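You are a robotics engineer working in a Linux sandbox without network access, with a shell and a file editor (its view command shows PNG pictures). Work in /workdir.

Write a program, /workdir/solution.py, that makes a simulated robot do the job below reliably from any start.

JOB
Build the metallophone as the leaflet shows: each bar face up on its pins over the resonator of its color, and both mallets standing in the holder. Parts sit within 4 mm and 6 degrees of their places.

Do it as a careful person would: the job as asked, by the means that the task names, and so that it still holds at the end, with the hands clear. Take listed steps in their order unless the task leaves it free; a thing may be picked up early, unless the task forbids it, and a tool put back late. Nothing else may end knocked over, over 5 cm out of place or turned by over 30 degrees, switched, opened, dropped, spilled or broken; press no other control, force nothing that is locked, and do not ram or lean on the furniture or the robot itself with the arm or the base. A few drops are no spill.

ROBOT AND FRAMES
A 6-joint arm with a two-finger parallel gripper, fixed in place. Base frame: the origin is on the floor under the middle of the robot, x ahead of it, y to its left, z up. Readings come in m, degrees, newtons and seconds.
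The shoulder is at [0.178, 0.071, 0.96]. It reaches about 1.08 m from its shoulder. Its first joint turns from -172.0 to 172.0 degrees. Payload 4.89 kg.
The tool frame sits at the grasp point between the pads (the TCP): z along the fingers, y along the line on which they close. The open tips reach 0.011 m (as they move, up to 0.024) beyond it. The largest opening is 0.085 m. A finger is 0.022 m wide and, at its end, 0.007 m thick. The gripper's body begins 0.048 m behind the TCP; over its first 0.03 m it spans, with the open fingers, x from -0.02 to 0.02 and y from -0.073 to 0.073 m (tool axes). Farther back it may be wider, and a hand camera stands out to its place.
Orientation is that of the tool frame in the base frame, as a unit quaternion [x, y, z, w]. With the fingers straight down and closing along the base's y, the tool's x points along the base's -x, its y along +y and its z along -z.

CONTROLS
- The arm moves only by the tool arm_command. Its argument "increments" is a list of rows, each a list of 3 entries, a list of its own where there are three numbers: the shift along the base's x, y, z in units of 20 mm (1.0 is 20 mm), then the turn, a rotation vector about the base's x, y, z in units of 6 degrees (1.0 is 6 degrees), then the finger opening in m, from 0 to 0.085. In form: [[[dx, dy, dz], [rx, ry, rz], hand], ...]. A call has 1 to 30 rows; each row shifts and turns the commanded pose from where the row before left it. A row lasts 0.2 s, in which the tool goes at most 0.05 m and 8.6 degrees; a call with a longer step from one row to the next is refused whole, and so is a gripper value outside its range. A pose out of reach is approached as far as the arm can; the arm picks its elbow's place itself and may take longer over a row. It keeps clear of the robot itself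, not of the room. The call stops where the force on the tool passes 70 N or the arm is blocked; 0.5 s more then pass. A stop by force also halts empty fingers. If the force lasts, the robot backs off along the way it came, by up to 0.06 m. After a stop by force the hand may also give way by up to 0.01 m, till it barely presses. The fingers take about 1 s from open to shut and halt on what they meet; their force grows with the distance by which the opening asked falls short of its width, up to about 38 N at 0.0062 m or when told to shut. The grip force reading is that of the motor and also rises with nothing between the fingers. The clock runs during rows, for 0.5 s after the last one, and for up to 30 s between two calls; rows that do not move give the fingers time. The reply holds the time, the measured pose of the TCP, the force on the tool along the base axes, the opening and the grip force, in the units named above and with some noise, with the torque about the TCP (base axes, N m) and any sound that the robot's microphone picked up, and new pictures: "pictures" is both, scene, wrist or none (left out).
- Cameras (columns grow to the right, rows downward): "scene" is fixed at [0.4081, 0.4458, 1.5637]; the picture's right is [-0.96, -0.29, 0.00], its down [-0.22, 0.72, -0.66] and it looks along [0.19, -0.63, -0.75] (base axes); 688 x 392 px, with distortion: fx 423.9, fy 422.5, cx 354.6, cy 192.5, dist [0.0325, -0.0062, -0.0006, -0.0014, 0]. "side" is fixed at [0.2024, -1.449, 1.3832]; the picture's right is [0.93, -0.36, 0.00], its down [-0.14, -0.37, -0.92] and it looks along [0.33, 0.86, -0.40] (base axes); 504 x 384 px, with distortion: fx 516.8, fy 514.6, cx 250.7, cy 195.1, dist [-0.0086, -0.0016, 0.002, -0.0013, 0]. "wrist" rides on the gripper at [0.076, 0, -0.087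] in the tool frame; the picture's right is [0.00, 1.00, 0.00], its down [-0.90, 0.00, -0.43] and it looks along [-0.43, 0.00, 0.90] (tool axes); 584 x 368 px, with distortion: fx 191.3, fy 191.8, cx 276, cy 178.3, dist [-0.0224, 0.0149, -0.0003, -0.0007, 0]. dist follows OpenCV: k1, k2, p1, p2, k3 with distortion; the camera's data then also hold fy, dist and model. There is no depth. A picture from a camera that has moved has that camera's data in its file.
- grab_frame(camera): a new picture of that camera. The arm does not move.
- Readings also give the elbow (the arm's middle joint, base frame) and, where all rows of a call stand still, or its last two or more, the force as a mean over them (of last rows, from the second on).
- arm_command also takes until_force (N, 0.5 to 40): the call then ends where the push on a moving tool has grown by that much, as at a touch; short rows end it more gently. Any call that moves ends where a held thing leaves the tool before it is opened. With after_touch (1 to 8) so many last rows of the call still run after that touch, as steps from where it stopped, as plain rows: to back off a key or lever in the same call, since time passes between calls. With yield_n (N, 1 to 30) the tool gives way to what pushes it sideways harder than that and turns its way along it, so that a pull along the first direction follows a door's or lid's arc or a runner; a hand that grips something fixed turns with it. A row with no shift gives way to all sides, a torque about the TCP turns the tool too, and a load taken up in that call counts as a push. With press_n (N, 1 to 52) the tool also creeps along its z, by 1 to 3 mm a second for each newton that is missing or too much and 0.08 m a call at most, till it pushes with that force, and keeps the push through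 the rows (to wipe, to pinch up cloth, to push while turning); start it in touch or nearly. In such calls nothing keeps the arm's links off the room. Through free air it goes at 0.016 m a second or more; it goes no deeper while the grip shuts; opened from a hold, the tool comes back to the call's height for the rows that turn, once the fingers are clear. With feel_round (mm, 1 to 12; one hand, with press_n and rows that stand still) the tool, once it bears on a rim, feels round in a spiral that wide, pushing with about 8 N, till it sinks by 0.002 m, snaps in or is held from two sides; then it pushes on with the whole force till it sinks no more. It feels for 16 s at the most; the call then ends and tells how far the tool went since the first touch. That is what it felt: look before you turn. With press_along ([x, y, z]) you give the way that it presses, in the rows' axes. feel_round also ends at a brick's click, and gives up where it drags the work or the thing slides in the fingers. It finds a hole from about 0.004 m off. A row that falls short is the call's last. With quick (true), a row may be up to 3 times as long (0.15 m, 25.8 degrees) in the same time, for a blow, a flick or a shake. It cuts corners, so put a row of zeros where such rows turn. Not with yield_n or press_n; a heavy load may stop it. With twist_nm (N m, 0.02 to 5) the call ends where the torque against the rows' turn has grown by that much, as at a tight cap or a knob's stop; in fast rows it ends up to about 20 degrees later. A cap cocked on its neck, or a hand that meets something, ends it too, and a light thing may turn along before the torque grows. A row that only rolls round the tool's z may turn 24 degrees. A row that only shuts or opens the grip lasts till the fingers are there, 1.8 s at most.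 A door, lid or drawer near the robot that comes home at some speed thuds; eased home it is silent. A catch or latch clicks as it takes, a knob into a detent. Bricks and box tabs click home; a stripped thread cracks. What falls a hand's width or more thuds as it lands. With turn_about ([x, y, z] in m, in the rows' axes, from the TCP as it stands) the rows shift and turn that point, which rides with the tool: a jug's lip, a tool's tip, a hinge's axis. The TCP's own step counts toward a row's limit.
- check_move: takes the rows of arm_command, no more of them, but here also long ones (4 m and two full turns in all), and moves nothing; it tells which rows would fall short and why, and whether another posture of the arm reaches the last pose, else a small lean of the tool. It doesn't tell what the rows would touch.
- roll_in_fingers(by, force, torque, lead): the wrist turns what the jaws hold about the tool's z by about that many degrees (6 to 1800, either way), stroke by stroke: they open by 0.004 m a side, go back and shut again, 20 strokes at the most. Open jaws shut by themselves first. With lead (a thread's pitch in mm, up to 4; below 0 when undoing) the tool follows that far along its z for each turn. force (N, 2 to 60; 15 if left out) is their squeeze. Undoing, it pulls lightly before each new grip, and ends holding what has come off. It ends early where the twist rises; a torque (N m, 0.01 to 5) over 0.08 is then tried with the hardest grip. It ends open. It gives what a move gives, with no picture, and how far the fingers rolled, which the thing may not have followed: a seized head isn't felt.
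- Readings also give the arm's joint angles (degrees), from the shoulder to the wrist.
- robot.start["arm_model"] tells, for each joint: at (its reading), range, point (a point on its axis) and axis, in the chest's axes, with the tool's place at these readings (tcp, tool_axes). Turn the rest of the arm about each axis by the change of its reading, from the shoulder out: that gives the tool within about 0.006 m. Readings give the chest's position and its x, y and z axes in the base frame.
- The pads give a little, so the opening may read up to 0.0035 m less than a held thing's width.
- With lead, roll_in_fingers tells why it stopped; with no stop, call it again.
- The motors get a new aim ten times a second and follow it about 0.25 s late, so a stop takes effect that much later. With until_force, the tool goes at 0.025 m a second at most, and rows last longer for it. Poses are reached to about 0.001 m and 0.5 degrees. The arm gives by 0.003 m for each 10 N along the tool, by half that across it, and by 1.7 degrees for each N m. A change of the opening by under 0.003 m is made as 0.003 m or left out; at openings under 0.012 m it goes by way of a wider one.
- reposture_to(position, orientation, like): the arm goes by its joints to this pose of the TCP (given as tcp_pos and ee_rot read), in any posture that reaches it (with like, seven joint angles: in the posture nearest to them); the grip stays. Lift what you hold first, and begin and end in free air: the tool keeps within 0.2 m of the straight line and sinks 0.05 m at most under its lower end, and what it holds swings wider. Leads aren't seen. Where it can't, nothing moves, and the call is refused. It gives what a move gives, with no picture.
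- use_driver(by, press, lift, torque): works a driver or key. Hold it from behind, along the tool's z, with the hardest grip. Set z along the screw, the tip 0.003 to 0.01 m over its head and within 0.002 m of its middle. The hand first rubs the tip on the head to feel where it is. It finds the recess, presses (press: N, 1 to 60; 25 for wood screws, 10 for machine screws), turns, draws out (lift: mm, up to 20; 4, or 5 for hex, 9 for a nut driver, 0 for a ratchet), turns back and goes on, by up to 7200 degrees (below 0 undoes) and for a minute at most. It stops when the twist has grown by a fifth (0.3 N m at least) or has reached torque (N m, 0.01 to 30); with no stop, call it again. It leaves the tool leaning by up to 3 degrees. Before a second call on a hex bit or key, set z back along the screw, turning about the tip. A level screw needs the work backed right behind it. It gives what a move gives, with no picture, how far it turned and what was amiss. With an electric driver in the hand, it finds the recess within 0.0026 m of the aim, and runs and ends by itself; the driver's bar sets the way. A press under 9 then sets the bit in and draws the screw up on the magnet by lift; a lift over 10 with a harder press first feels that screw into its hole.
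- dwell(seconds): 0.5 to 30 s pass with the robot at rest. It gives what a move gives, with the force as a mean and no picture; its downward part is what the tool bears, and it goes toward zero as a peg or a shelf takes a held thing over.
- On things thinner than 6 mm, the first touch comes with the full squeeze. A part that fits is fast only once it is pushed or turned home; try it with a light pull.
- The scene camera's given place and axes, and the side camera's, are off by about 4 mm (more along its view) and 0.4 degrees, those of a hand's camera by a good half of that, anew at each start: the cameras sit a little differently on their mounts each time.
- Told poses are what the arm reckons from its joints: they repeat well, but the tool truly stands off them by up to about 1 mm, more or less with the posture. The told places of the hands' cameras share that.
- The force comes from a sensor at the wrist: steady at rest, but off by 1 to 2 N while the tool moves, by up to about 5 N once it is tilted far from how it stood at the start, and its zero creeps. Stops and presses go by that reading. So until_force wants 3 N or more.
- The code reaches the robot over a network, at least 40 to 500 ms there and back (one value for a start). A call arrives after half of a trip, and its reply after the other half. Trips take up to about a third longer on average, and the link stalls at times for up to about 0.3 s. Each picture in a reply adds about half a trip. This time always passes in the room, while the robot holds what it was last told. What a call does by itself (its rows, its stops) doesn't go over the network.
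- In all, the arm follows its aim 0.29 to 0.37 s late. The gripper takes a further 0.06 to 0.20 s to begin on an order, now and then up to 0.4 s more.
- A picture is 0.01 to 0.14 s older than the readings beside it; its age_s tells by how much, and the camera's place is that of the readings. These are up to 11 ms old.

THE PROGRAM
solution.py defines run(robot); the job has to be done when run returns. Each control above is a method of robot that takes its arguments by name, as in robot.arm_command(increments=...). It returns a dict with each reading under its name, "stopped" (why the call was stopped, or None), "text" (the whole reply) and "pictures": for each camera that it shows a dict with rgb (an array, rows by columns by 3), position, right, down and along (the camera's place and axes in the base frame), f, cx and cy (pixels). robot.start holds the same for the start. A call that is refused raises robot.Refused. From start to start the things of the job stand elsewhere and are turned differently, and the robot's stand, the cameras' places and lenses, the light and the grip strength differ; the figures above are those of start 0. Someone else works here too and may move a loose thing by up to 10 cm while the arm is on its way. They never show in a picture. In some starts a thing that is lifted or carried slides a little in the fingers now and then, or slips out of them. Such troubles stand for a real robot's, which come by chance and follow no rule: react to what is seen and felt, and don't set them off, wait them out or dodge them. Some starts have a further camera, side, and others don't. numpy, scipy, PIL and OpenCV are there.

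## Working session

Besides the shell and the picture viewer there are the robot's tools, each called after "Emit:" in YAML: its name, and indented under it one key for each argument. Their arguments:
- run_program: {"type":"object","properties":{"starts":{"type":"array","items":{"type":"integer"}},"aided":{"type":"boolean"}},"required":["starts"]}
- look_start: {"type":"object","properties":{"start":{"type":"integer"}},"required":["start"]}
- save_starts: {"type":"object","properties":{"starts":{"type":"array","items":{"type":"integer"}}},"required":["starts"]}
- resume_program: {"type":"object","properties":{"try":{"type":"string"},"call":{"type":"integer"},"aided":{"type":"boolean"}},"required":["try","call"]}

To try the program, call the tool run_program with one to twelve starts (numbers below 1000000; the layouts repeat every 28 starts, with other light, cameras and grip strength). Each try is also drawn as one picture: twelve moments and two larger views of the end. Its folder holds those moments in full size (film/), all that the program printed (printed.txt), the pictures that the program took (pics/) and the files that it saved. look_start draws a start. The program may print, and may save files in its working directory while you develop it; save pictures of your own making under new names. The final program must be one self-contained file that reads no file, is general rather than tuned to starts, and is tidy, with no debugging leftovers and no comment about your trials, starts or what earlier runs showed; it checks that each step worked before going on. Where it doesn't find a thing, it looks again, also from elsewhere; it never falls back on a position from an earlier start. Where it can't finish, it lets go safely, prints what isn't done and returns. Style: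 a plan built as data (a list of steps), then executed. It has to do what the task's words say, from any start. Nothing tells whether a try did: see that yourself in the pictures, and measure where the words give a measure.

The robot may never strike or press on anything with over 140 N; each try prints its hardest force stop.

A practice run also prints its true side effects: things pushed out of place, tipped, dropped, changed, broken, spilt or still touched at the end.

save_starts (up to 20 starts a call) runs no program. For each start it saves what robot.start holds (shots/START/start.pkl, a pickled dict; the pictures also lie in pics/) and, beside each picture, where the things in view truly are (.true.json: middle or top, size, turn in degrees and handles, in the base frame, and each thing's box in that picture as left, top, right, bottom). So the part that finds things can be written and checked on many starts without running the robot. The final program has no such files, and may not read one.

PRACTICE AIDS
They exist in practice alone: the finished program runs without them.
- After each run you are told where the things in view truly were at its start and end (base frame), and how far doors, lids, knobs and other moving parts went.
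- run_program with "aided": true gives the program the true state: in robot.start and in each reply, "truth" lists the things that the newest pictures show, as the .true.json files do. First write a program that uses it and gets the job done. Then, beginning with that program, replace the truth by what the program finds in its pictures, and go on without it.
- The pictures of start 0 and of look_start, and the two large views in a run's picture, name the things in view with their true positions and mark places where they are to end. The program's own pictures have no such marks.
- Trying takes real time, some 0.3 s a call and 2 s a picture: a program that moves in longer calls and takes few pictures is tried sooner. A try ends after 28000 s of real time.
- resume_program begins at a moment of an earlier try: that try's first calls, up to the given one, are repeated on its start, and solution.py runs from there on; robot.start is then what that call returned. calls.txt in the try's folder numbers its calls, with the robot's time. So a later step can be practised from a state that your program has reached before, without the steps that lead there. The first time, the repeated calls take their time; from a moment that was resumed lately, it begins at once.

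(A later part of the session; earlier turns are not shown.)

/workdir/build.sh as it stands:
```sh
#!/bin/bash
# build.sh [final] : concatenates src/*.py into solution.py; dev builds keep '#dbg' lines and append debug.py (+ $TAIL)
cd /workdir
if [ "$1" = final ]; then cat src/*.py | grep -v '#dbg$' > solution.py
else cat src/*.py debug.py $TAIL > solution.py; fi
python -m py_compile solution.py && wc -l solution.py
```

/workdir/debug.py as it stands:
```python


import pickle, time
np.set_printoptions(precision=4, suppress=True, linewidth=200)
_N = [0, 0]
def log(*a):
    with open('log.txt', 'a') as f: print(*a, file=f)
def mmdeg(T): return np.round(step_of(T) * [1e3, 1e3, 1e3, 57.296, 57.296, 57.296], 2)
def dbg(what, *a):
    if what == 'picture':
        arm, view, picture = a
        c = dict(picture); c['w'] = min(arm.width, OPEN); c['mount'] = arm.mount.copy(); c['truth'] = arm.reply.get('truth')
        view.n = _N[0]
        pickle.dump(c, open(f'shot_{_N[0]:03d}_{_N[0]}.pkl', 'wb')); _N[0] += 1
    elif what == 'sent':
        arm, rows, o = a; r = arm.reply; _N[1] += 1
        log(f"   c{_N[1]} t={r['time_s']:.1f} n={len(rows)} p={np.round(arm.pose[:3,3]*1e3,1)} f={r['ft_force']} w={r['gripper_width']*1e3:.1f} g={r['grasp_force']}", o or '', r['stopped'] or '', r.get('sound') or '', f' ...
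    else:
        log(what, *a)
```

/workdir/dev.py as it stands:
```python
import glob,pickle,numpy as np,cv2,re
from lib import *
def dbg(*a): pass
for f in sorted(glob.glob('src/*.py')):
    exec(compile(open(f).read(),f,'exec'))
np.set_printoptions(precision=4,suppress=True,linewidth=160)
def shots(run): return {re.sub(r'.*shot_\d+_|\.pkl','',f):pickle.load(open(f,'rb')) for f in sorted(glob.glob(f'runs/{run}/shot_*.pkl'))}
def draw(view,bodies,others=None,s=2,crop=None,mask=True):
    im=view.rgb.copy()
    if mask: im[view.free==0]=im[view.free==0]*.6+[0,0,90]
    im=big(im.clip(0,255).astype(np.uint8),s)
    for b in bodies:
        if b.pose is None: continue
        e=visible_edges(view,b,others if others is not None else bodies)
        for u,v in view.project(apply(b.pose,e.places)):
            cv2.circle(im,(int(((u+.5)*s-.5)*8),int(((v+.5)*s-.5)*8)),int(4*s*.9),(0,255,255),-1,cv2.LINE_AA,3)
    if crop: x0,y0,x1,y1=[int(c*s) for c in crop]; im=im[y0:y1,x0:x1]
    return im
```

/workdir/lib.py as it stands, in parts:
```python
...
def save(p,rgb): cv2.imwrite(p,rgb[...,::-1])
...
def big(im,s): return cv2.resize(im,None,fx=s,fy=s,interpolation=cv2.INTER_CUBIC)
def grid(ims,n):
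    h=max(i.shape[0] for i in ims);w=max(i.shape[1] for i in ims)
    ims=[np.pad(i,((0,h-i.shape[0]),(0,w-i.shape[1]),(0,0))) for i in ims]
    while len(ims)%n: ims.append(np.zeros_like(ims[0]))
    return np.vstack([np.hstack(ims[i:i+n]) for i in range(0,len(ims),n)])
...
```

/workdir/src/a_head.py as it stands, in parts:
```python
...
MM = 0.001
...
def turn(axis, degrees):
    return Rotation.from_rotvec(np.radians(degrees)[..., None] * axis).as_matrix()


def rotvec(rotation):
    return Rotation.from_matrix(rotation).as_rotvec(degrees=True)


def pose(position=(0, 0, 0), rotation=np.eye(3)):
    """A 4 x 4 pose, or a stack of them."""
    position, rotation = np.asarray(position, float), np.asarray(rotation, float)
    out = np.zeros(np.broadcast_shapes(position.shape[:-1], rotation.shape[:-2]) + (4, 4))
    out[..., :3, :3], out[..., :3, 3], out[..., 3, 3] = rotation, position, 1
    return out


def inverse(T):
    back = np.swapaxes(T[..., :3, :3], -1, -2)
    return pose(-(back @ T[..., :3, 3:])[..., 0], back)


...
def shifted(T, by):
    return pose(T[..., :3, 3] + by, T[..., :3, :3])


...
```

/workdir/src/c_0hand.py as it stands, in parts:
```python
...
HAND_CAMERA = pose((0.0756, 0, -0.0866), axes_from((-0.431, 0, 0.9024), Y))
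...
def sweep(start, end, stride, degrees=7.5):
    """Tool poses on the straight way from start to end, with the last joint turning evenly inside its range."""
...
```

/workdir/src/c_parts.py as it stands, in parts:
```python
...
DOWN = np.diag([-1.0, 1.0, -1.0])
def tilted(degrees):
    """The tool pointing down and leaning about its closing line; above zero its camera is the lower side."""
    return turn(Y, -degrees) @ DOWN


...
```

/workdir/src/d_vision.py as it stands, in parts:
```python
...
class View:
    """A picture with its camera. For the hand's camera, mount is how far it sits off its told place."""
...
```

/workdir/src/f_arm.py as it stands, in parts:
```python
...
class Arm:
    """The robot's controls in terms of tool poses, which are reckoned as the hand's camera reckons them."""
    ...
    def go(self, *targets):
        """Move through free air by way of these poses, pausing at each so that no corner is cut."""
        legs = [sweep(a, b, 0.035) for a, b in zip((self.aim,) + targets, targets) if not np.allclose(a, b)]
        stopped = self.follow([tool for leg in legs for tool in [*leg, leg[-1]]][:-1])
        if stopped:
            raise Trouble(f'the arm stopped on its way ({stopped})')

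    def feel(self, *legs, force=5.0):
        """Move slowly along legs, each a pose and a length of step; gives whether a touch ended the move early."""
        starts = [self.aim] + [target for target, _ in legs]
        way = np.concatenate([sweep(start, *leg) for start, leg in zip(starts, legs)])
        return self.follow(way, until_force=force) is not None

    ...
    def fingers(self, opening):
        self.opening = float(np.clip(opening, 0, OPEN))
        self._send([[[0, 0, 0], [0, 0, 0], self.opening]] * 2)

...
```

```bash
cd /workdir && grep -v '^find' runs/008_start3/log.txt | sed -n '1,400p' | cut -c1-230 | awk '/STEP fit the red/{p=1} p' | head -110; grep -E '^(find|calib)' runs/008_start3/log.txt | head -30 | cut -c1-120
```

```text
STEP fit the red resonator
carry red resonator 0.37 21 0 False 0.0045000000000000005 [ -1.68   0.    13.25   0.   175.     0.  ]
   c25 t=78.5 n=9 p=[ 819.7 -411.1  891.1] f=[0.4, 0.3, -0.2] w=46.5 g=0.0    
   c26 t=79.4 n=1 p=[ 819.7 -411.1  891.2] f=[0.4, 0.8, 0.0] w=46.5 g=0.0 {'pictures': 'wrist'}   pic13
measure red resonator [0.74 0.75] [-0.04  0.43 -0.11  0.    0.    5.22]
carry red resonator 0.37 20 23 False 0.0045000000000000005 [  0.     0.    13.57   0.   180.     0.  ]
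   c27 t=81.8 n=2 p=[ 824.6 -414.1  891.2] f=[0.0, 0.6, -0.4] w=46.5 g=0.0    
   c28 t=82.6 n=1 p=[ 824.6 -414.1  891. ] f=[0.2, 0.3, 0.1] w=46.5 g=0.1 {'pictures': 'wrist'}   pic14
measure red resonator [0.72 0.75] [ 0.19 -0.18 -0.1   0.   -0.   -0.02]
   c29 t=86.3 n=13 p=[ 825.1 -414.   841.1] f=[0.5, -0.2, 0.0] w=46.5 g=0.1 {'until_force': 5.0}   
   c30 t=88.0 n=2 p=[ 825.1 -414.   841.4] f=[0.3, -0.1, 0.5] w=31.5 g=43.3    
   c31 t=92.4 n=19 p=[844.3  41.1 942.5] f=[0.0, 0.0, -0.3] w=31.5 g=43.9    
   c32 t=93.3 n=1 p=[844.3  40.9 942.6] f=[0.0, -0.1, -0.7] w=31.5 g=43.8 {'pictures': 'wrist'}   pic15
register [-0.09  0.09 -0.14  0.01  0.03 -0.04] [  0.77 333.33]
watch [0.75 0.65 0.62 0.63 0.65 0.64] [-0.09  0.16  0.04 -0.19 -0.15  0.  ] keys [[-1.98, 1.75, 92.22]]
   c33 t=95.4 n=5 p=[844.7  41.1 922.2] f=[0.1, 0.0, 0.0] w=31.5 g=43.3 {'until_force': 5.0}   
   c34 t=96.2 n=1 p=[844.8  41.1 922.5] f=[0.1, 0.0, -0.2] w=31.5 g=43.7 {'pictures': 'wrist'}   pic16
register [0.04 0.22 0.34 0.05 0.06 0.02] [  0.8  332.48]
watch [0.73 0.63 0.61 0.61 0.57 0.6 ] [-0.05  0.08  0.16 -0.02 -0.08  0.02] keys [[-1.35, 1.63, 71.6]]
   c35 t=98.7 n=21 p=[844.2  41.  917. ] f=[0.1, 0.5, -0.2] w=31.5 g=44.4 {'until_force': 5.0} stopped in row 7: the force on the tool changed by as much as was asked; the commanded pose now lies on the row's line, as far along as
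insert 0 True 66.0 66.9 4.500000000000001 [[-1.88, 1.73, 66.01]]
   c36 t=99.5 n=1 p=[843.8  41.1 929.7] f=[0.0, 0.1, -0.7] w=31.5 g=43.9    
   c37 t=100.6 n=2 p=[846.8  39.7 922.5] f=[-0.1, -0.2, -0.4] w=31.5 g=43.7 {'until_force': 5.0}   
   c38 t=101.4 n=1 p=[846.7  39.7 922.8] f=[0.2, 0.1, -0.4] w=31.5 g=43.7 {'pictures': 'wrist'}   pic17
register [-0.04 -0.17  0.32  0.05  0.05  0.02] [  0.79 332.73]
watch [0.75 0.65 0.62 0.6  0.63 0.59] [ 0.18 -0.04 -0.23 -0.02 -0.27  0.01] keys [[-0.49, 0.09, 71.95]]
   c39 t=106.9 n=22 p=[846.9  39.6 854.8] f=[0.3, 0.0, -0.2] w=31.5 g=43.5 {'until_force': 5.0}   
insert 1 False 4.1 66.9 4.500000000000001 [[0.09, -0.08, 4.05]]
   c40 t=108.2 n=2 p=[846.5  38.8 854.7] f=[0.4, 0.0, -0.3] w=40.5 g=0.0    
   c41 t=109.2 n=2 p=[846.7  39.5 905.4] f=[0.3, 0.0, -0.5] w=40.5 g=0.1    
   c42 t=110.1 n=1 p=[846.8  39.5 905.2] f=[0.2, 0.1, -0.6] w=40.5 g=0.0 {'pictures': 'wrist'}   pic18
register [-0.04  0.22  0.14  0.    0.08 -0.04] [  0.83 309.94]
verify red resonator 0.77 [-0.5  -0.07 -0.2   0.08 -0.02  0.02] True
STEP fit the orange resonator
carry orange resonator 0.34 17 19 False 0.0045000000000000005 [  0.     0.    13.57   0.   180.     0.  ]
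   c43 t=114.9 n=15 p=[ 765.6 -475.4  880.9] f=[0.3, 0.3, 0.4] w=46.5 g=0.1    
   c44 t=115.7 n=1 p=[ 765.8 -475.   880.9] f=[0.4, 0.3, 0.2] w=46.5 g=0.1 {'pictures': 'wrist'}   pic19
measure orange resonator [0.72 0.72] [-0.4  -0.07 -0.03  0.   -0.   -0.01]
   c45 t=119.4 n=13 p=[ 766.1 -474.6  831.4] f=[0.1, 0.4, 0.0] w=46.5 g=0.1 {'until_force': 5.0}   
   c46 t=121.0 n=2 p=[ 766.1 -474.6  831.6] f=[0.1, 0.1, 0.4] w=32.0 g=44.1    
   c47 t=126.1 n=18 p=[848.7  -1.  932.8] f=[0.0, -0.1, -0.5] w=32.0 g=44.3    
   c48 t=127.9 n=1 p=[848.2   0.4 932.3] f=[0.1, -0.2, -0.4] w=32.0 g=43.7 {'pictures': 'wrist'}   pic20
register [-0.07 -0.16  0.72 -0.04 -0.01  0.03] [  0.74 147.9 ]
watch [0.8  0.6  0.7  0.68 0.7  0.71] [ 0.14 -0.01 -0.17 -0.82 -0.57  0.01] keys [[0.47, 0.58, 81.95]]
   c49 t=129.8 n=4 p=[848.2  -0.7 912.1] f=[0.2, 0.0, -0.7] w=32.0 g=44.1 {'until_force': 5.0}   
   c50 t=130.7 n=1 p=[848.1  -0.7 912.1] f=[0.2, 0.1, -0.5] w=32.0 g=43.9 {'pictures': 'wrist'}   pic21
register [-0.28 -0.2   0.13 -0.1   0.   -0.07] [  0.72 150.58]
watch [0.8  0.66 0.7  0.62 0.69 0.68] [-0.07 -0.08  0.17 -0.12 -0.33  0.02] keys [[-0.62, -0.06, 62.47]]
   c51 t=133.6 n=20 p=[847.8  -0.8 902.9] f=[0.6, -0.2, 0.7] w=32.0 g=44.3 {'until_force': 5.0} stopped in row 9: the force on the tool changed by as much as was asked; the commanded pose now lies on the row's line, as far along a
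insert 0 True 53.4 57.9646050156938 4.500000000000001 [[0.12, -0.58, 53.38]]
   c52 t=134.4 n=1 p=[846.9  -0.4 918.8] f=[0.0, 0.7, -0.7] w=32.0 g=43.6    
   c53 t=135.5 n=2 p=[847.2   0.5 912.3] f=[0.2, -0.1, -0.4] w=32.0 g=44.0 {'until_force': 5.0}   
   c54 t=136.3 n=1 p=[847.2   0.5 912.3] f=[0.5, -0.2, -0.6] w=32.0 g=43.4 {'pictures': 'wrist'}   pic22
register [ 0.31 -0.05  0.52 -0.05 -0.    0.02] [  0.71 152.97]
watch [0.8  0.66 0.66 0.61 0.61 0.67] [-0.    0.03 -0.03  0.08  0.11  0.02] keys [[-0.96, 1.06, 62.69]]
   c55 t=139.3 n=20 p=[849.2  -1.5 903.2] f=[0.9, -0.3, 0.4] w=32.0 g=43.3 {'until_force': 5.0} stopped in row 9: the force on the tool changed by as much as was asked; the commanded pose now lies on the row's line, as far along a
insert 1 True 53.2 57.9646050156938 4.500000000000001 [[0.41, -0.8, 53.19]]
   c56 t=148.2 n=2 p=[847.5  -2.  849.3] f=[-0.1, 0.1, 0.4] w=32.0 g=44.0 {'press_n': 8, 'press_along': [0, 0, -1], 'feel_round': 3} stopped in row 2: it sank and bears again, or is held from two sides; the commanded pose is now t
felt -0.7 0.0, 63.1, 110.1, 88.5, 64.7]
elbow: [0.376, -0.0508, 1.2401]
joints allow a turn about the tool's z of: [110.0, -240.0]
the tool went since the first touch: [-0.0015, -0.0006, -0.0538]
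chest position: [-0.0, -0.0001, 0.96]
chest axes: [[1.0, 0.0, 0.0], [0.0, 1.0, 0.0], [0.0, 0.0, 1.0]]
stopped in row 2: it sank and bears again, or is held from two sides; the commanded pose is now the measured one
   c57 t=149.4 n=2 p=[847.5  -1.9 849.3] f=[0.0, -0.2, -0.1] w=40.5 g=0.0    
   c58 t=150.4 n=2 p=[848.8  -3.8 899.2] f=[-0.1, -0.5, -0.5] w=40.5 g=0.1    
   c59 t=151.3 n=1 p=[849.   -3.8 899.3] f=[-0.2, -0.2, -0.6] w=40.5 g=0.2 {'pictures': 'wrist'}   pic23
register [-1.55  0.27  0.25 -0.05  0.12  0.37] [  0.77 211.32]
verify orange resonator 0.56 [ 0.51 -0.62 -0.14  0.08 -0.04 -0.35] True
STEP fit the yellow resonator
carry yellow resonator 0.86 19 18 False 0.0045000000000000005 [ -4.87   0.    12.18   0.   165.     0.  ]
   c60 t=156.4 n=17 p=[ 812.6 -524.4  870.6] f=[0.6, 0.3, 0.6] w=46.5 g=0.0    
   c61 t=157.3 n=1 p=[ 812.5 -524.5  870.1] f=[0.6, -0.1, 0.4] w=46.5 g=0.1 {'pictures': 'wrist'}   pic24
measure yellow resonator [0.75 0.77] [ 0.14  0.38 -0.17  0.   -0.    0.73]
check high C bar 0.33
   c62 t=160.9 n=13 p=[ 822.1 -532.2  822.2] f=[0.4, 0.0, 1.0] w=46.5 g=0.1 {'until_force': 5.0}   
   c63 t=162.6 n=2 p=[ 822.1 -532.1  822.2] f=[0.7, 0.1, 1.2] w=31.5 g=43.3    
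   c64 t=167.0 n=19 p=[846.4 -35.4 922.4] f=[0.3, 0.0, 0.8] w=31.5 g=44.2    
   c65 t=167.9 n=1 p=[846.5 -35.8 922.7] f=[0.3, -0.1, 0.7] w=31.5 g=43.7 {'pictures': 'wrist'}   pic25
register [-0.09 -0.26 -0.18 -0.1   0.01  0.04] [  0.68 144.18]
watch [0.8  0.69 0.55 0.69 0.7  0.67] [-0.38  0.07  0.1  -0.57 -0.91  0.07] keys [[0.7, -1.64, 75.14]]
   c66 t=170.0 n=5 p=[846.4 -35.2 902. ] f=[0.0, 0.2, 1.0] w=31.5 g=43.7 {'until_force': 5.0}   
   c67 t=170.9 n=1 p=[846.5 -35.2 902.2] f=[0.0, 0.2, 1.0] w=31.5 g=43.9 {'pictures': 'wrist'}   pic26
register [ 0.04 -0.91 -0.7  -0.15  0.02  0.02] [  0.71 157.96]
watch [0.76 0.66 0.66 0.67 0.6  0.65] [-0.33 -0.09  0.44 -0.08  0.01 -0.01] keys [[0.06, -0.15, 54.48]]
   c68 t=175.6 n=18 p=[846.3 -35.6 851.2] f=[0.3, 0.2, 0.7] w=31.5 g=43.8 {'until_force': 5.0}   
insert 0 False 3.6 50.004073078097775 4.500000000000001 [[-0.11, -0.46, 3.59]]
   c69 t=176.9 n=2 p=[846.3 -35.6 851.2] f=[0.2, 0.4, 1.0] w=40.5 g=0.0    
   c70 t=177.9 n=2 p=[846.6 -23.  899.5] f=[0.0, 0.4, 0.4] w=40.5 g=0.1    
   c71 t=178.8 n=1 p=[846.4 -23.2 899.9] f=[0.2, 0.7, 0.7] w=40.5 g=0.0 {'pictures': 'wrist'}   pic27
register [ 0.18  0.24 -0.29 -0.05 -0.01 -0.  ] [  0.72 214.05]
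verify yellow resonator 0.36 [-0.44  0.03 -0.57 -0.27  0.08 -0.  ] False
TROUBLE yellow resonator it does not sit in its place
   c72 t=180.4 n=2 p=[846.7 -23.2 899.9] f=[0.4, 0.7, 0.7] w=48.3 g=0.1    
   c73 t=181.2 n=1 p=[847.1 -15.8 928.2] f=[-0.1, -0.1, 0.6] w=48.3 g=0.0    
   c74 t=182.9 n=5 p=[853.7 -27.  914.6] f=[0.0, 0.2, 0.6] w=85.1 g=0.0    
   c75 t=183.7 n=1 p=[853.7 -26.7 914.7] f=[0.3, 0.0, 0.6] w=85.1 g=0.0 {'pictures': 'wrist'}   pic28
   c76 t=186.2 n=9 p=[815.8 -16.5 912.1] f=[1.4, -0.6, -0.2] w=85.1 g=0.1    
   c77 t=187.1 n=1 p=[815.8 -16.5 911.9] f=[1.5, -0.5, -0.1] w=85.1 g=0.1 {'pictures': 'wrist'}   pic29
   c78 t=189.8 n=10 p=[851.8  -3.9 914.2] f=[0.5, -0.1, -0.7] w=85.1 g=0.0    
   c79 t=190.6 n=1 p=[851.8  -3.9 914. ] f=[0.3, -0.3, -0.6] w=85.1 g=0.1 {'pictures': 'wrist'}   pic30
   c80 t=193.4 n=10 p=[815.9  10.9 909. ] f=[0.3, -0.2, -0.5] w=85.1 g=0.0    
   c81 t=194.3 n=1 p=[815.9  11.  909. ] f=[0.2, -0.1, -0.1] w=85.1 g=0.0 {'pictures': 'wrist'}   pic31
check G bar 0.4
check far mallet 0.43
   c82 t=206.1 n=20 p=[ 767.4 -421.3  909.5] f=[0.1, 0.5, -0.6] w=85.1 g=0.0    
   c83 t=206.9 n=1 p=[ 767.4 -421.2  909.5] f=[0.1, 0.7, -0.4] w=85.1 g=0.0 {'pictures': 'wrist'}   pic32
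   c84 t=208.4 n=3 p=[ 869.6 -420.7  913. ] f=[0.7, 0.0, -0.6] w=85.1 g=0.1    
   c85 t=209.2 n=1 p=[ 869.3 -421.1  913.2] f=[0.8, -0.2, -0.4] w=85.1 g=0.1 {'pictures': 'wrist'}   pic33
find frame 0.7 [  0.1 -18.5  43. ] 0.0
find leaflet 0.77 [260.2 -15.6 111.1] 60.0
find mat 0.74 [-58.8 -15.1  -5.7] 0.1
calibrated [ 0.85 -1.81  3.84 -0.3  -0.17 -0.  ] [ 0.8487 -0.1013  0.7491]
find low C bar 0.82 [-31.9 312.2  10.5] 0.0
find D bar 0.73 [-200.   312.5   10. ] 0.0
find E bar 0.64 [ 80.  312.2  10.3] 0.0
find F bar 0.87 [-143.9  312.4   10.3] 0.0
find G bar 0.87 [-199.6 -348.1   10.4] 0.0
find A bar 0.83 [ 24.1 312.2  10.4] 0.0
find B bar 0.65 [-87.8 312.3  10.4] 0.0
find high C bar 0.76 [-143.8 -348.    10.5] 0.0
find far pin rail 0.86 [-135.   -17.8   16.1] 0.0
find near pin rail 0.86 [-190.1  -17.7   16.1] 0.0
find far mallet 0.66 [  83.8 -346.9   15.1] 90.0
find near mallet 0.0 False False
find red resonator 0.81 [ -22.4 -314.3   39.3] 0.0
find orange resonator 0.63 [ -82.3 -373.9   34.7] 0.0
find yellow resonator 0.66 [ -22.5 -433.8   31.1] 0.0
find green resonator 0.84 [ -82.1 -254.1   28.6] 0.0
find blue resonator 0.65 [ -82.4 -433.5   26.3] 0.0
find purple resonator 0.79 [ -22.3 -374.2   22.6] 0.0
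find pink resonator 0.77 [ -82.1 -314.1   19.7] 0.0
find white resonator 0.74 [ -22.1 -254.2   18.2] 0.0
find E bar 0.64 [ 80.  312.2  10.3] 0.0
find B bar 0.65 [-87.8 312.3  10.4] 0.0
find near mallet 0.62 [  36.2 -346.8   14.9] 90.0
find orange resonator 0.64 [ -82.3 -373.9   34.7] 0.0
find yellow resonator 0.67 [ -22.5 -433.9   31.1] 0.0
find blue resonator 0.62 [ -82.4 -433.4   26.4] 0.0
```

```bash
cd /workdir && export OMP_NUM_THREADS=1 OPENBLAS_NUM_THREADS=1 && python -c "
from dev import *
S=shots('008_start3')
save('v/a.png',grid([big(S[k]['rgb'][40:330,130:430],2) for k in ['17','18','21','23','26','27']],3))
"; grep -m2 'stopped in row' runs/008_start3/log.txt | cut -c100-500; tail -12 runs/008_start3/log.txt | cut -c1-200; head -5 runs/008_start3/calls.txt | cut -c1-300
```

```text
ped in row 7: the force on the tool changed by as much as was asked; the commanded pose now lies on the row's line, as far along as the tool got  
pped in row 9: the force on the tool changed by as much as was asked; the commanded pose now lies on the row's line, as far along as the tool got  
find yellow resonator 0.46 [ -1.5  61.7 106.7] 180.0
find yellow resonator 0.46 [ -1.2  61.6 106.7] 180.0
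find yellow resonator 0.46 [ -1.3  61.6 106.8] 180.0
find yellow resonator 0.46 [ -1.4  61.7 106.8] 180.0
find yellow resonator 0.46 [ -1.4  61.7 106.8] 180.0
find yellow resonator 0.46 [ -0.9  61.6 106.7] 180.0
find yellow resonator 0.43 [ -1.3  61.7 106.8] 180.0
find yellow resonator 0.47 [ -1.2  61.7 106.7] 180.0
   c170 t=475.5 n=8 p=[ 855.3 -434.   913. ] f=[0.1, 0.4, 0.4] w=85.1 g=0.0    
TROUBLE yellow resonator the arm stopped on its way (it fell short)
   c171 t=477.4 n=2 p=[ 854.8 -434.9  913.2] f=[0.2, 0.5, 0.7] w=85.1 g=0.0    
   c172 t=478.3 n=1 p=[ 851.7 -430.8  942.1] f=[0.1, -0.1, 0.5] w=85.1 g=0.1    
1 1.5 s arm_command
2 3.6 s arm_command
3 4.4 s arm_command
4 11.2 s arm_command
5 12.0 s arm_command
```

View /workdir/v/a.png

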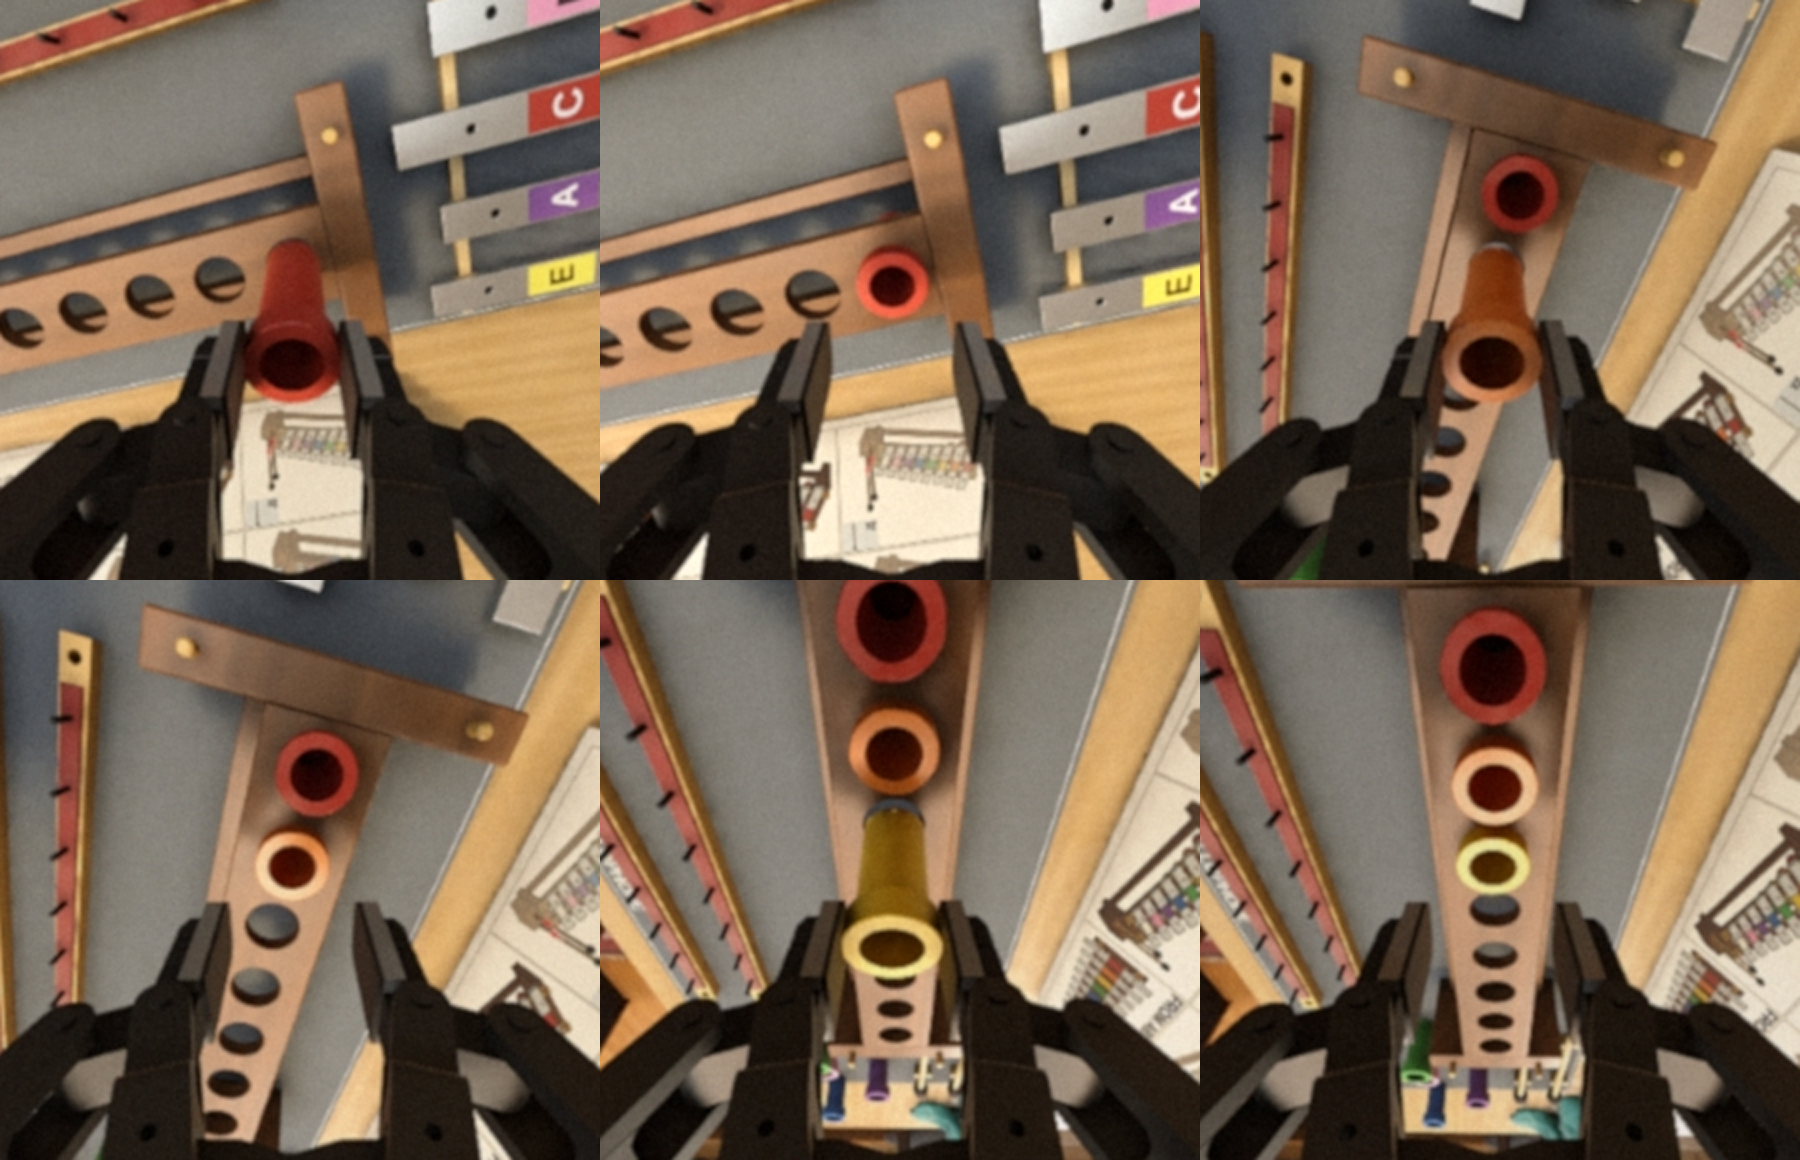

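```bash
cd /workdir && cat > v/t2.py <<'EOF'
def run(robot):
    arm=Arm(robot); rng=np.random.default_rng(1)
    def rep(tag): log('E',tag, ((arm.pose[:3,3]-arm.aim[:3,3])*1e3).round(1), rotvec(arm.pose[:3,:3]@arm.aim[:3,:3].T).round(2))
    home=pose((.7,-.2,1.0),DOWN)
    arm.go(home); rep('home')
    for k in range(6):
        arm.go(shifted(home,rng.uniform(-.12,.12,3)*[1,2,.3])); rep('shift')
    for k in range(6):
        arm.go(pose(home[:3,3]+rng.uniform(-.12,.12,3)*[1,2,.3],turn(Z,rng.uniform(-90,90))@tilted(rng.uniform(0,20)))); rep('turn')
    arm.go(home); rep('home')
    for k in range(6):
        arm.feel((shifted(arm.aim,[0,0,-.005]),1.5*MM)); rep('down5')
    for d in (.3,.3,.3,.3,.6,.6,1,1,-2,-2):
        arm.feel((shifted(arm.aim,[d*MM,0,0]),1.5*MM)); rep(f'x{d}')
    for d in (.3,.3,.3,.3,.6,.6,-1,-1):
        arm.feel((shifted(arm.aim,[0,d*MM,-.003]),1.5*MM)); rep(f'y{d}+down')
    for k in range(4):
        arm.go(shifted(arm.aim,[0,0,.03*(-1)**k])); rep('updown')
    for d in (.2,.2,.2,.5,1,-1,-2,2):
        arm.go(pose(arm.aim[:3,3],turn(Z,d)@arm.aim[:3,:3])); rep(f'rz{d}')
    for k in range(3):
        arm.fingers(.03+.02*k); rep('fingers')
    log(arm.reply['text'])
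EOF
TAIL=v/t2.py ./build.sh
```

```text
1525 solution.py
```

Emit:
run_program:
  starts: [3]
  aided: true

```text
start 3: the program ran to its end; ended at 76 s after 53 calls; force stops 0; side effects: none; picture: runs/009_start3/film.png
truly, at the start (base frame, m): pin rail middle [0.66, -0.12, 0.765], turned -90.0 degrees; pin rail middle [0.715, -0.12, 0.765], turned -90.0 degrees; low c tone bar middle [0.818, 0.21, 0.76], turned -90.0 degrees; red resonator middle [0.828, -0.416, 0.788], turned -90.0 degrees; d tone bar middle [0.65, 0.21, 0.76], turned -90.0 degrees; orange resonator middle [0.768, -0.476, 0.784], turned -90.0 degrees; e tone bar middle [0.93, 0.21, 0.76], turned -90.0 degrees; yellow resonator middle [0.828, -0.536, 0.78], turned -90.0 degrees; f tone bar middle [0.706, 0.21, 0.76], turned -90.0 degrees; green resonator middle [0.768, -0.356, 0.778], turned -90.0 degrees; g tone bar middle [0.65, -0.45, 0.76], turned -90.0 degrees; blue resonator middle [0.768, -0.536, 0.775], turned -90.0 degrees; a tone bar middle [0.874, 0.21, 0.76], turned -90.0 degrees; purple resonator middle [0.828, -0.476, 0.772], turned -90.0 degrees; b tone bar middle [0.762, 0.21, 0.76], turned -90.0 degrees; pink resonator middle [0.768, -0.416, 0.769], turned -90.0 degrees
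truly, at the end (base frame, m): pin rail middle [0.66, -0.12, 0.765], turned -90.0 degrees; pin rail middle [0.715, -0.12, 0.765], turned -90.0 degrees; low c tone bar middle [0.818, 0.21, 0.76], turned -90.0 degrees; red resonator middle [0.828, -0.416, 0.788], turned -90.0 degrees; d tone bar middle [0.65, 0.21, 0.76], turned -90.0 degrees; orange resonator middle [0.768, -0.476, 0.784], turned -90.0 degrees; e tone bar middle [0.93, 0.21, 0.76], turned -90.0 degrees; yellow resonator middle [0.828, -0.536, 0.78], turned -90.0 degrees; f tone bar middle [0.706, 0.21, 0.76], turned -90.0 degrees; green resonator middle [0.768, -0.356, 0.778], turned -90.0 degrees; g tone bar middle [0.65, -0.45, 0.76], turned -90.0 degrees; blue resonator middle [0.768, -0.536, 0.775], turned -90.0 degrees; a tone bar middle [0.874, 0.21, 0.76], turned -90.0 degrees; purple resonator middle [0.828, -0.476, 0.772], turned -90.0 degrees; b tone bar middle [0.762, 0.21, 0.76], turned -90.0 degrees; pink resonator middle [0.768, -0.416, 0.769], turned -90.0 degrees
```

```bash
cd /workdir && grep -v '^   c' runs/009_start3/log.txt | cut -c1-200
```

```text
E home [-0.1 -0.5 -0.6] [ 0.11 -0.11  0.  ]
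E shift [-0.5  0.7 -0.1] [-0.46 -0.11 -0.11]
E shift [-0.1 -0.  -0.7] [ 0.11 -0.11 -0.11]
E shift [-0.8  0.  -0.8] [-0.23 -0.34 -0.23]
E shift [-0.7  0.4 -1. ] [ 0.   -0.46 -0.23]
E shift [ 0.8  0.3 -0.1] [-0.11  0.23 -0.  ]
E shift [ 0.5  0.4 -0.6] [ 0.11  0.11 -0.34]
E turn [ 0.3  0.8 -0.7] [ 0.12 -0.21  0.02]
E turn [ 0.9  0.5 -1.1] [ 0.21  0.15 -0.06]
E turn [ 1.3  1.2 -1.5] [ 0.26  0.03 -0.05]
E turn [ 0.5  0.4 -1.7] [0.16 0.18 0.02]
E turn [ 0.4  1.3 -1.7] [ 0.11  0.18 -0.  ]
E turn [ 0.9  0.6 -1.8] [-0.24 -0.   -0.14]
E home [ 0.8  0.4 -1.9] [ 0.23 -0.   -0.23]
E down5 [ 0.9  0.8 -1.4] [ 0.    0.   -0.23]
E down5 [ 0.9  0.9 -1.5] [ 0.    0.   -0.23]
E down5 [ 1.2  0.8 -1.8] [ 0.    0.   -0.23]
E down5 [ 1.   1.  -1.1] [ 0.    0.   -0.23]
E down5 [ 1.   0.9 -1.7] [ 0.    0.   -0.23]
E down5 [ 1.2  1.  -1.6] [ 0.    0.   -0.23]
E x0.3 [ 0.9  1.  -1.4] [ 0.    0.   -0.23]
E x0.3 [ 1.4  0.4 -1.6] [ 0.    0.   -0.23]
E x0.3 [ 1.1  0.4 -1.4] [ 0.    0.   -0.23]
E x0.3 [ 1.2  1.2 -1.4] [ 0.    0.   -0.23]
E x0.6 [ 1.5  0.9 -1.6] [ 0.    0.   -0.23]
E x0.6 [ 0.9  0.9 -1.4] [ 0.    0.   -0.23]
E x1 [ 1.4  1.3 -1.3] [ 0.    0.   -0.23]
E x1 [ 1.2  0.8 -1.6] [ 0.    0.   -0.23]
E x-2 [ 1.3  0.8 -1.4] [ 0.    0.   -0.23]
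E x-2 [ 0.9  0.9 -1.4] [ 0.   -0.11 -0.23]
E y0.3+down [ 0.8  0.7 -0.7] [ 0.    0.   -0.23]
E y0.3+down [ 1.4  1.3 -0.8] [ 0.    0.   -0.23]
E y0.3+down [ 1.2  1.  -1.5] [ 0.    0.   -0.23]
E y0.3+down [ 1.4  0.5 -1.6] [ 0.    0.   -0.23]
E y0.6+down [ 1.   1.2 -0.7] [ 0.    0.   -0.23]
E y0.6+down [ 0.9  0.9 -0.9] [ 0.    0.   -0.23]
E y-1+down [ 0.7  0.9 -1.2] [ 0.    0.   -0.23]
E y-1+down [ 1.5  1.3 -1. ] [ 0.    0.   -0.23]
E updown [ 1.4  1.7 -1.4] [ 0.    0.   -0.23]
E updown [ 1.7  1.4 -1.2] [ 0.    0.   -0.23]
E updown [ 1.   1.  -1.3] [ 0.   -0.11 -0.23]
E updown [ 1.7  1.2 -1. ] [ 0.    0.   -0.23]
E rz0.2 [ 1.6  1.3 -0.8] [ 0.   -0.11  0.14]
E rz0.2 [ 1.5  1.3 -0.9] [ 0.    0.   -0.17]
E rz0.2 [ 1.5  1.3 -0.8] [ 0.    0.   -0.37]
E rz0.5 [ 1.6  1.3 -0.8] [ 0.    0.   -0.07]
E rz1 [ 1.6  1.4 -0.8] [ 0.   -0.11 -0.15]
E rz-1 [ 1.6  1.4 -0.8] [ 0.   -0.11 -0.07]
E rz-2 [ 1.6  1.5 -1.7] [-0.   -0.11  0.1 ]
E rz2 [ 1.6  1.5 -1.6] [ 0.   -0.11 -0.18]
E fingers [ 1.5  1.3 -1.5] [ 0.   -0.11 -0.18]
E fingers [ 1.6  1.3 -1.5] [ 0.   -0.11 -0.18]
E fingers [ 1.5  1.3 -1.5] [ 0.   -0.11 -0.18]
time_s: 75.8
tcp_pos: [0.7034, -0.1993, 0.9447]
ee_rot: [-0.008, 1.0, 0.0, 0.001]
ft_force: [0.2, 0.2, 0.1]
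mean force: [0.3, 0.03, -0.08]
moment: [-0.03, 0.04, 0.0]
gripper_width: 0.0708
grasp_force: 0.1
joint angles: [-28.7, 27.7, 0.0, 84.7, 112.5, 89.9, -29.6]
elbow: [0.2369, -0.089, 1.3361]
joints allow a turn about the tool's z of: [200.0, -140.0]
chest position: [-0.0, -0.0001, 0.96]
chest axes: [[1.0, 0.0, 0.0], [0.0, 1.0, 0.0], [0.0, 0.0, 1.0]]
```

```bash
cd /workdir && export OMP_NUM_THREADS=1 && cat > /tmp/r.py <<'EOF'
from dev import *
rng=np.random.default_rng(1)
c=shots('009_start3')['0']
aim=View(c).told@inverse(HAND_CAMERA)
home=pose((.7,-.2,1.0),DOWN)
T=[home]+[shifted(home,rng.uniform(-.12,.12,3)*[1,2,.3]) for k in range(6)]+[pose(home[:3,3]+rng.uniform(-.12,.12,3)*[1,2,.3],turn(Z,rng.uniform(-90,90))@tilted(rng.uniform(0,20))) for k in range(6)]+[home]
D={2:np.zeros(3),3:np.zeros(3),1:np.zeros(3)}
for t in T:
    w=np.r_[[aim],sweep(aim,t,.035)]; s=np.diff(w[:,:3,3],axis=0)/.02; aim=t
    for k in D: D[k]+=(np.round(s,k)-s).sum(0)*20
    print(len(s),D[2].round(1),D[3].round(2))
EOF
python - < /tmp/r.py; head -c 600 runs/009_start3/calls.txt; ls runs/009_start3
```

```text
7 [ 0.5 -0.5 -0.2] [-0.01 -0.03  0.05]
7 [ 0.5 -1.1  0.2] [-0.05 -0.1   0.05]
10 [-0.3 -0.5  0.1] [-0.09 -0.15  0.15]
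2 [-0.5 -0.5  0.2] [-0.1  -0.17  0.14]
8 [-0.5 -0.9 -0.6] [-0.07 -0.16  0.16]
3 [-0.4 -0.9 -0.5] [-0.05 -0.18  0.16]
10 [-0.1 -0.8  0.3] [ 0.05 -0.27  0.16]
6 [-0.1 -1.2  0.5] [ 0.06 -0.28  0.12]
11 [ 0.4 -0.2  0.2] [ 0.07 -0.25  0.2 ]
11 [ 1.4  0.2 -0.2] [-0.01 -0.26  0.27]
7 [1.9 0.7 0.3] [-0.02 -0.29  0.22]
20 [2.1 1.  0.2] [ 0.15 -0.38  0.09]
11 [1.5 1.8 0.9] [ 0.23 -0.48  0.12]
5 [1.9 1.9 0.6] [ 0.25 -0.43  0.11]
1 2.0 s arm_command
2 4.1 s arm_command
3 6.8 s arm_command
4 7.8 s arm_command
5 10.1 s arm_command
6 11.3 s arm_command
7 14.0 s arm_command
8 15.8 s arm_command
9 18.8 s arm_command
10 21.7 s arm_command
11 23.7 s arm_command
12 28.4 s arm_command
13 31.3 s arm_command
14 32.9 s arm_command
15 34.4 s arm_command
16 35.8 s arm_command
17 37.3 s arm_command
18 38.9 s arm_command
19 40.4 s arm_command
20 41.8 s arm_command
21 42.7 s arm_command
22 43.6 s arm_command
23 44.4 s arm_command
24 45.3 s arm_command
25 46.1 s arm_command
26 47.0 s arm_command
27 47.8 s arm_command
28 48.7 s arm_commacalls.txt
film
film.png
log.txt
pics
printed.txt
shot_000_0.pkl
solution.py
```

```bash
cd /workdir && export OMP_NUM_THREADS=1 && grep -v '^find' runs/008_start3/log.txt | grep -B6 -A1 'TROUBLE' | cut -c1-150 | tail -32; python -c "
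from dev import *
S=shots('008_start3')
for k,(u,v) in (('27',(130+(1463-1200)/2,40+(865-580)/2)),('27',(130+(1460-1200)/2,40+(785-580)/2)),('23',(130+263/2,40+(865-580)/2))):
    p=S[k]['rgb'][int(v),int(u)]; print(p,cv2.cvtColor(np.float32([[p/255]]),cv2.COLOR_RGB2HSV))
"
```

```text
insert 0 False 3.6 50.004073078097775 4.500000000000001 [[-0.11, -0.46, 3.59]]
   c69 t=176.9 n=2 p=[846.3 -35.6 851.2] f=[0.2, 0.4, 1.0] w=40.5 g=0.0    
   c70 t=177.9 n=2 p=[846.6 -23.  899.5] f=[0.0, 0.4, 0.4] w=40.5 g=0.1    
   c71 t=178.8 n=1 p=[846.4 -23.2 899.9] f=[0.2, 0.7, 0.7] w=40.5 g=0.0 {'pictures': 'wrist'}   pic27
register [ 0.18  0.24 -0.29 -0.05 -0.01 -0.  ] [  0.72 214.05]
verify yellow resonator 0.36 [-0.44  0.03 -0.57 -0.27  0.08 -0.  ] False
TROUBLE yellow resonator it does not sit in its place
   c72 t=180.4 n=2 p=[846.7 -23.2 899.9] f=[0.4, 0.7, 0.7] w=48.3 g=0.1    
--
   c110 t=285.8 n=1 p=[815.8  13.1 908.3] f=[0.5, -0.1, 0.2] w=85.1 g=0.1 {'pictures': 'wrist'}   pic45
check G bar 0.45
check far mallet 0.28
   c111 t=297.8 n=20 p=[ 759.4 -426.8  908.1] f=[0.2, 0.3, -0.2] w=85.1 g=0.1    
   c112 t=298.7 n=1 p=[ 759.6 -426.4  908. ] f=[0.4, 0.4, 0.1] w=85.1 g=0.0 {'pictures': 'wrist'}   pic46
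   c113 t=300.1 n=3 p=[ 861.3 -425.7  912.4] f=[0.8, -0.2, 0.0] w=85.1 g=0.0    
TROUBLE yellow resonator the arm stopped on its way (it fell short)
   c114 t=301.1 n=2 p=[ 861.2 -426.   912.5] f=[0.7, 0.0, -0.4] w=85.1 g=0.1    
--
   c165 t=437.6 n=30 p=[ 701.3 -118.8  898.4] f=[0.3, 0.4, 1.0] w=85.1 g=0.0    
   c166 t=438.8 n=3 p=[ 680.9 -118.7  895. ] f=[0.5, 0.4, 1.1] w=85.1 g=0.1    
   c167 t=439.7 n=1 p=[ 681.2 -118.9  894.9] f=[0.4, 0.6, 1.0] w=85.1 g=0.1 {'pictures': 'wrist'}   pic71
   c168 t=441.4 n=5 p=[ 830.7 -169.5  943.4] f=[0.2, 0.8, 2.0] w=85.1 g=0.0    
   c169 t=442.2 n=1 p=[ 830.5 -169.5  943.5] f=[-0.1, 1.0, 1.7] w=85.1 g=0.1 {'pictures': 'wrist'}   pic72
   c170 t=475.5 n=8 p=[ 855.3 -434.   913. ] f=[0.1, 0.4, 0.4] w=85.1 g=0.0    
TROUBLE yellow resonator the arm stopped on its way (it fell short)
   c171 t=477.4 n=2 p=[ 854.8 -434.9  913.2] f=[0.2, 0.5, 0.7] w=85.1 g=0.0    
[234 225 146] [[[53.8636  0.3761  0.9176]]]
[235 190 145] [[[30.      0.383   0.9216]]]
[244 207 161] [[[33.253   0.3402  0.9569]]]
```

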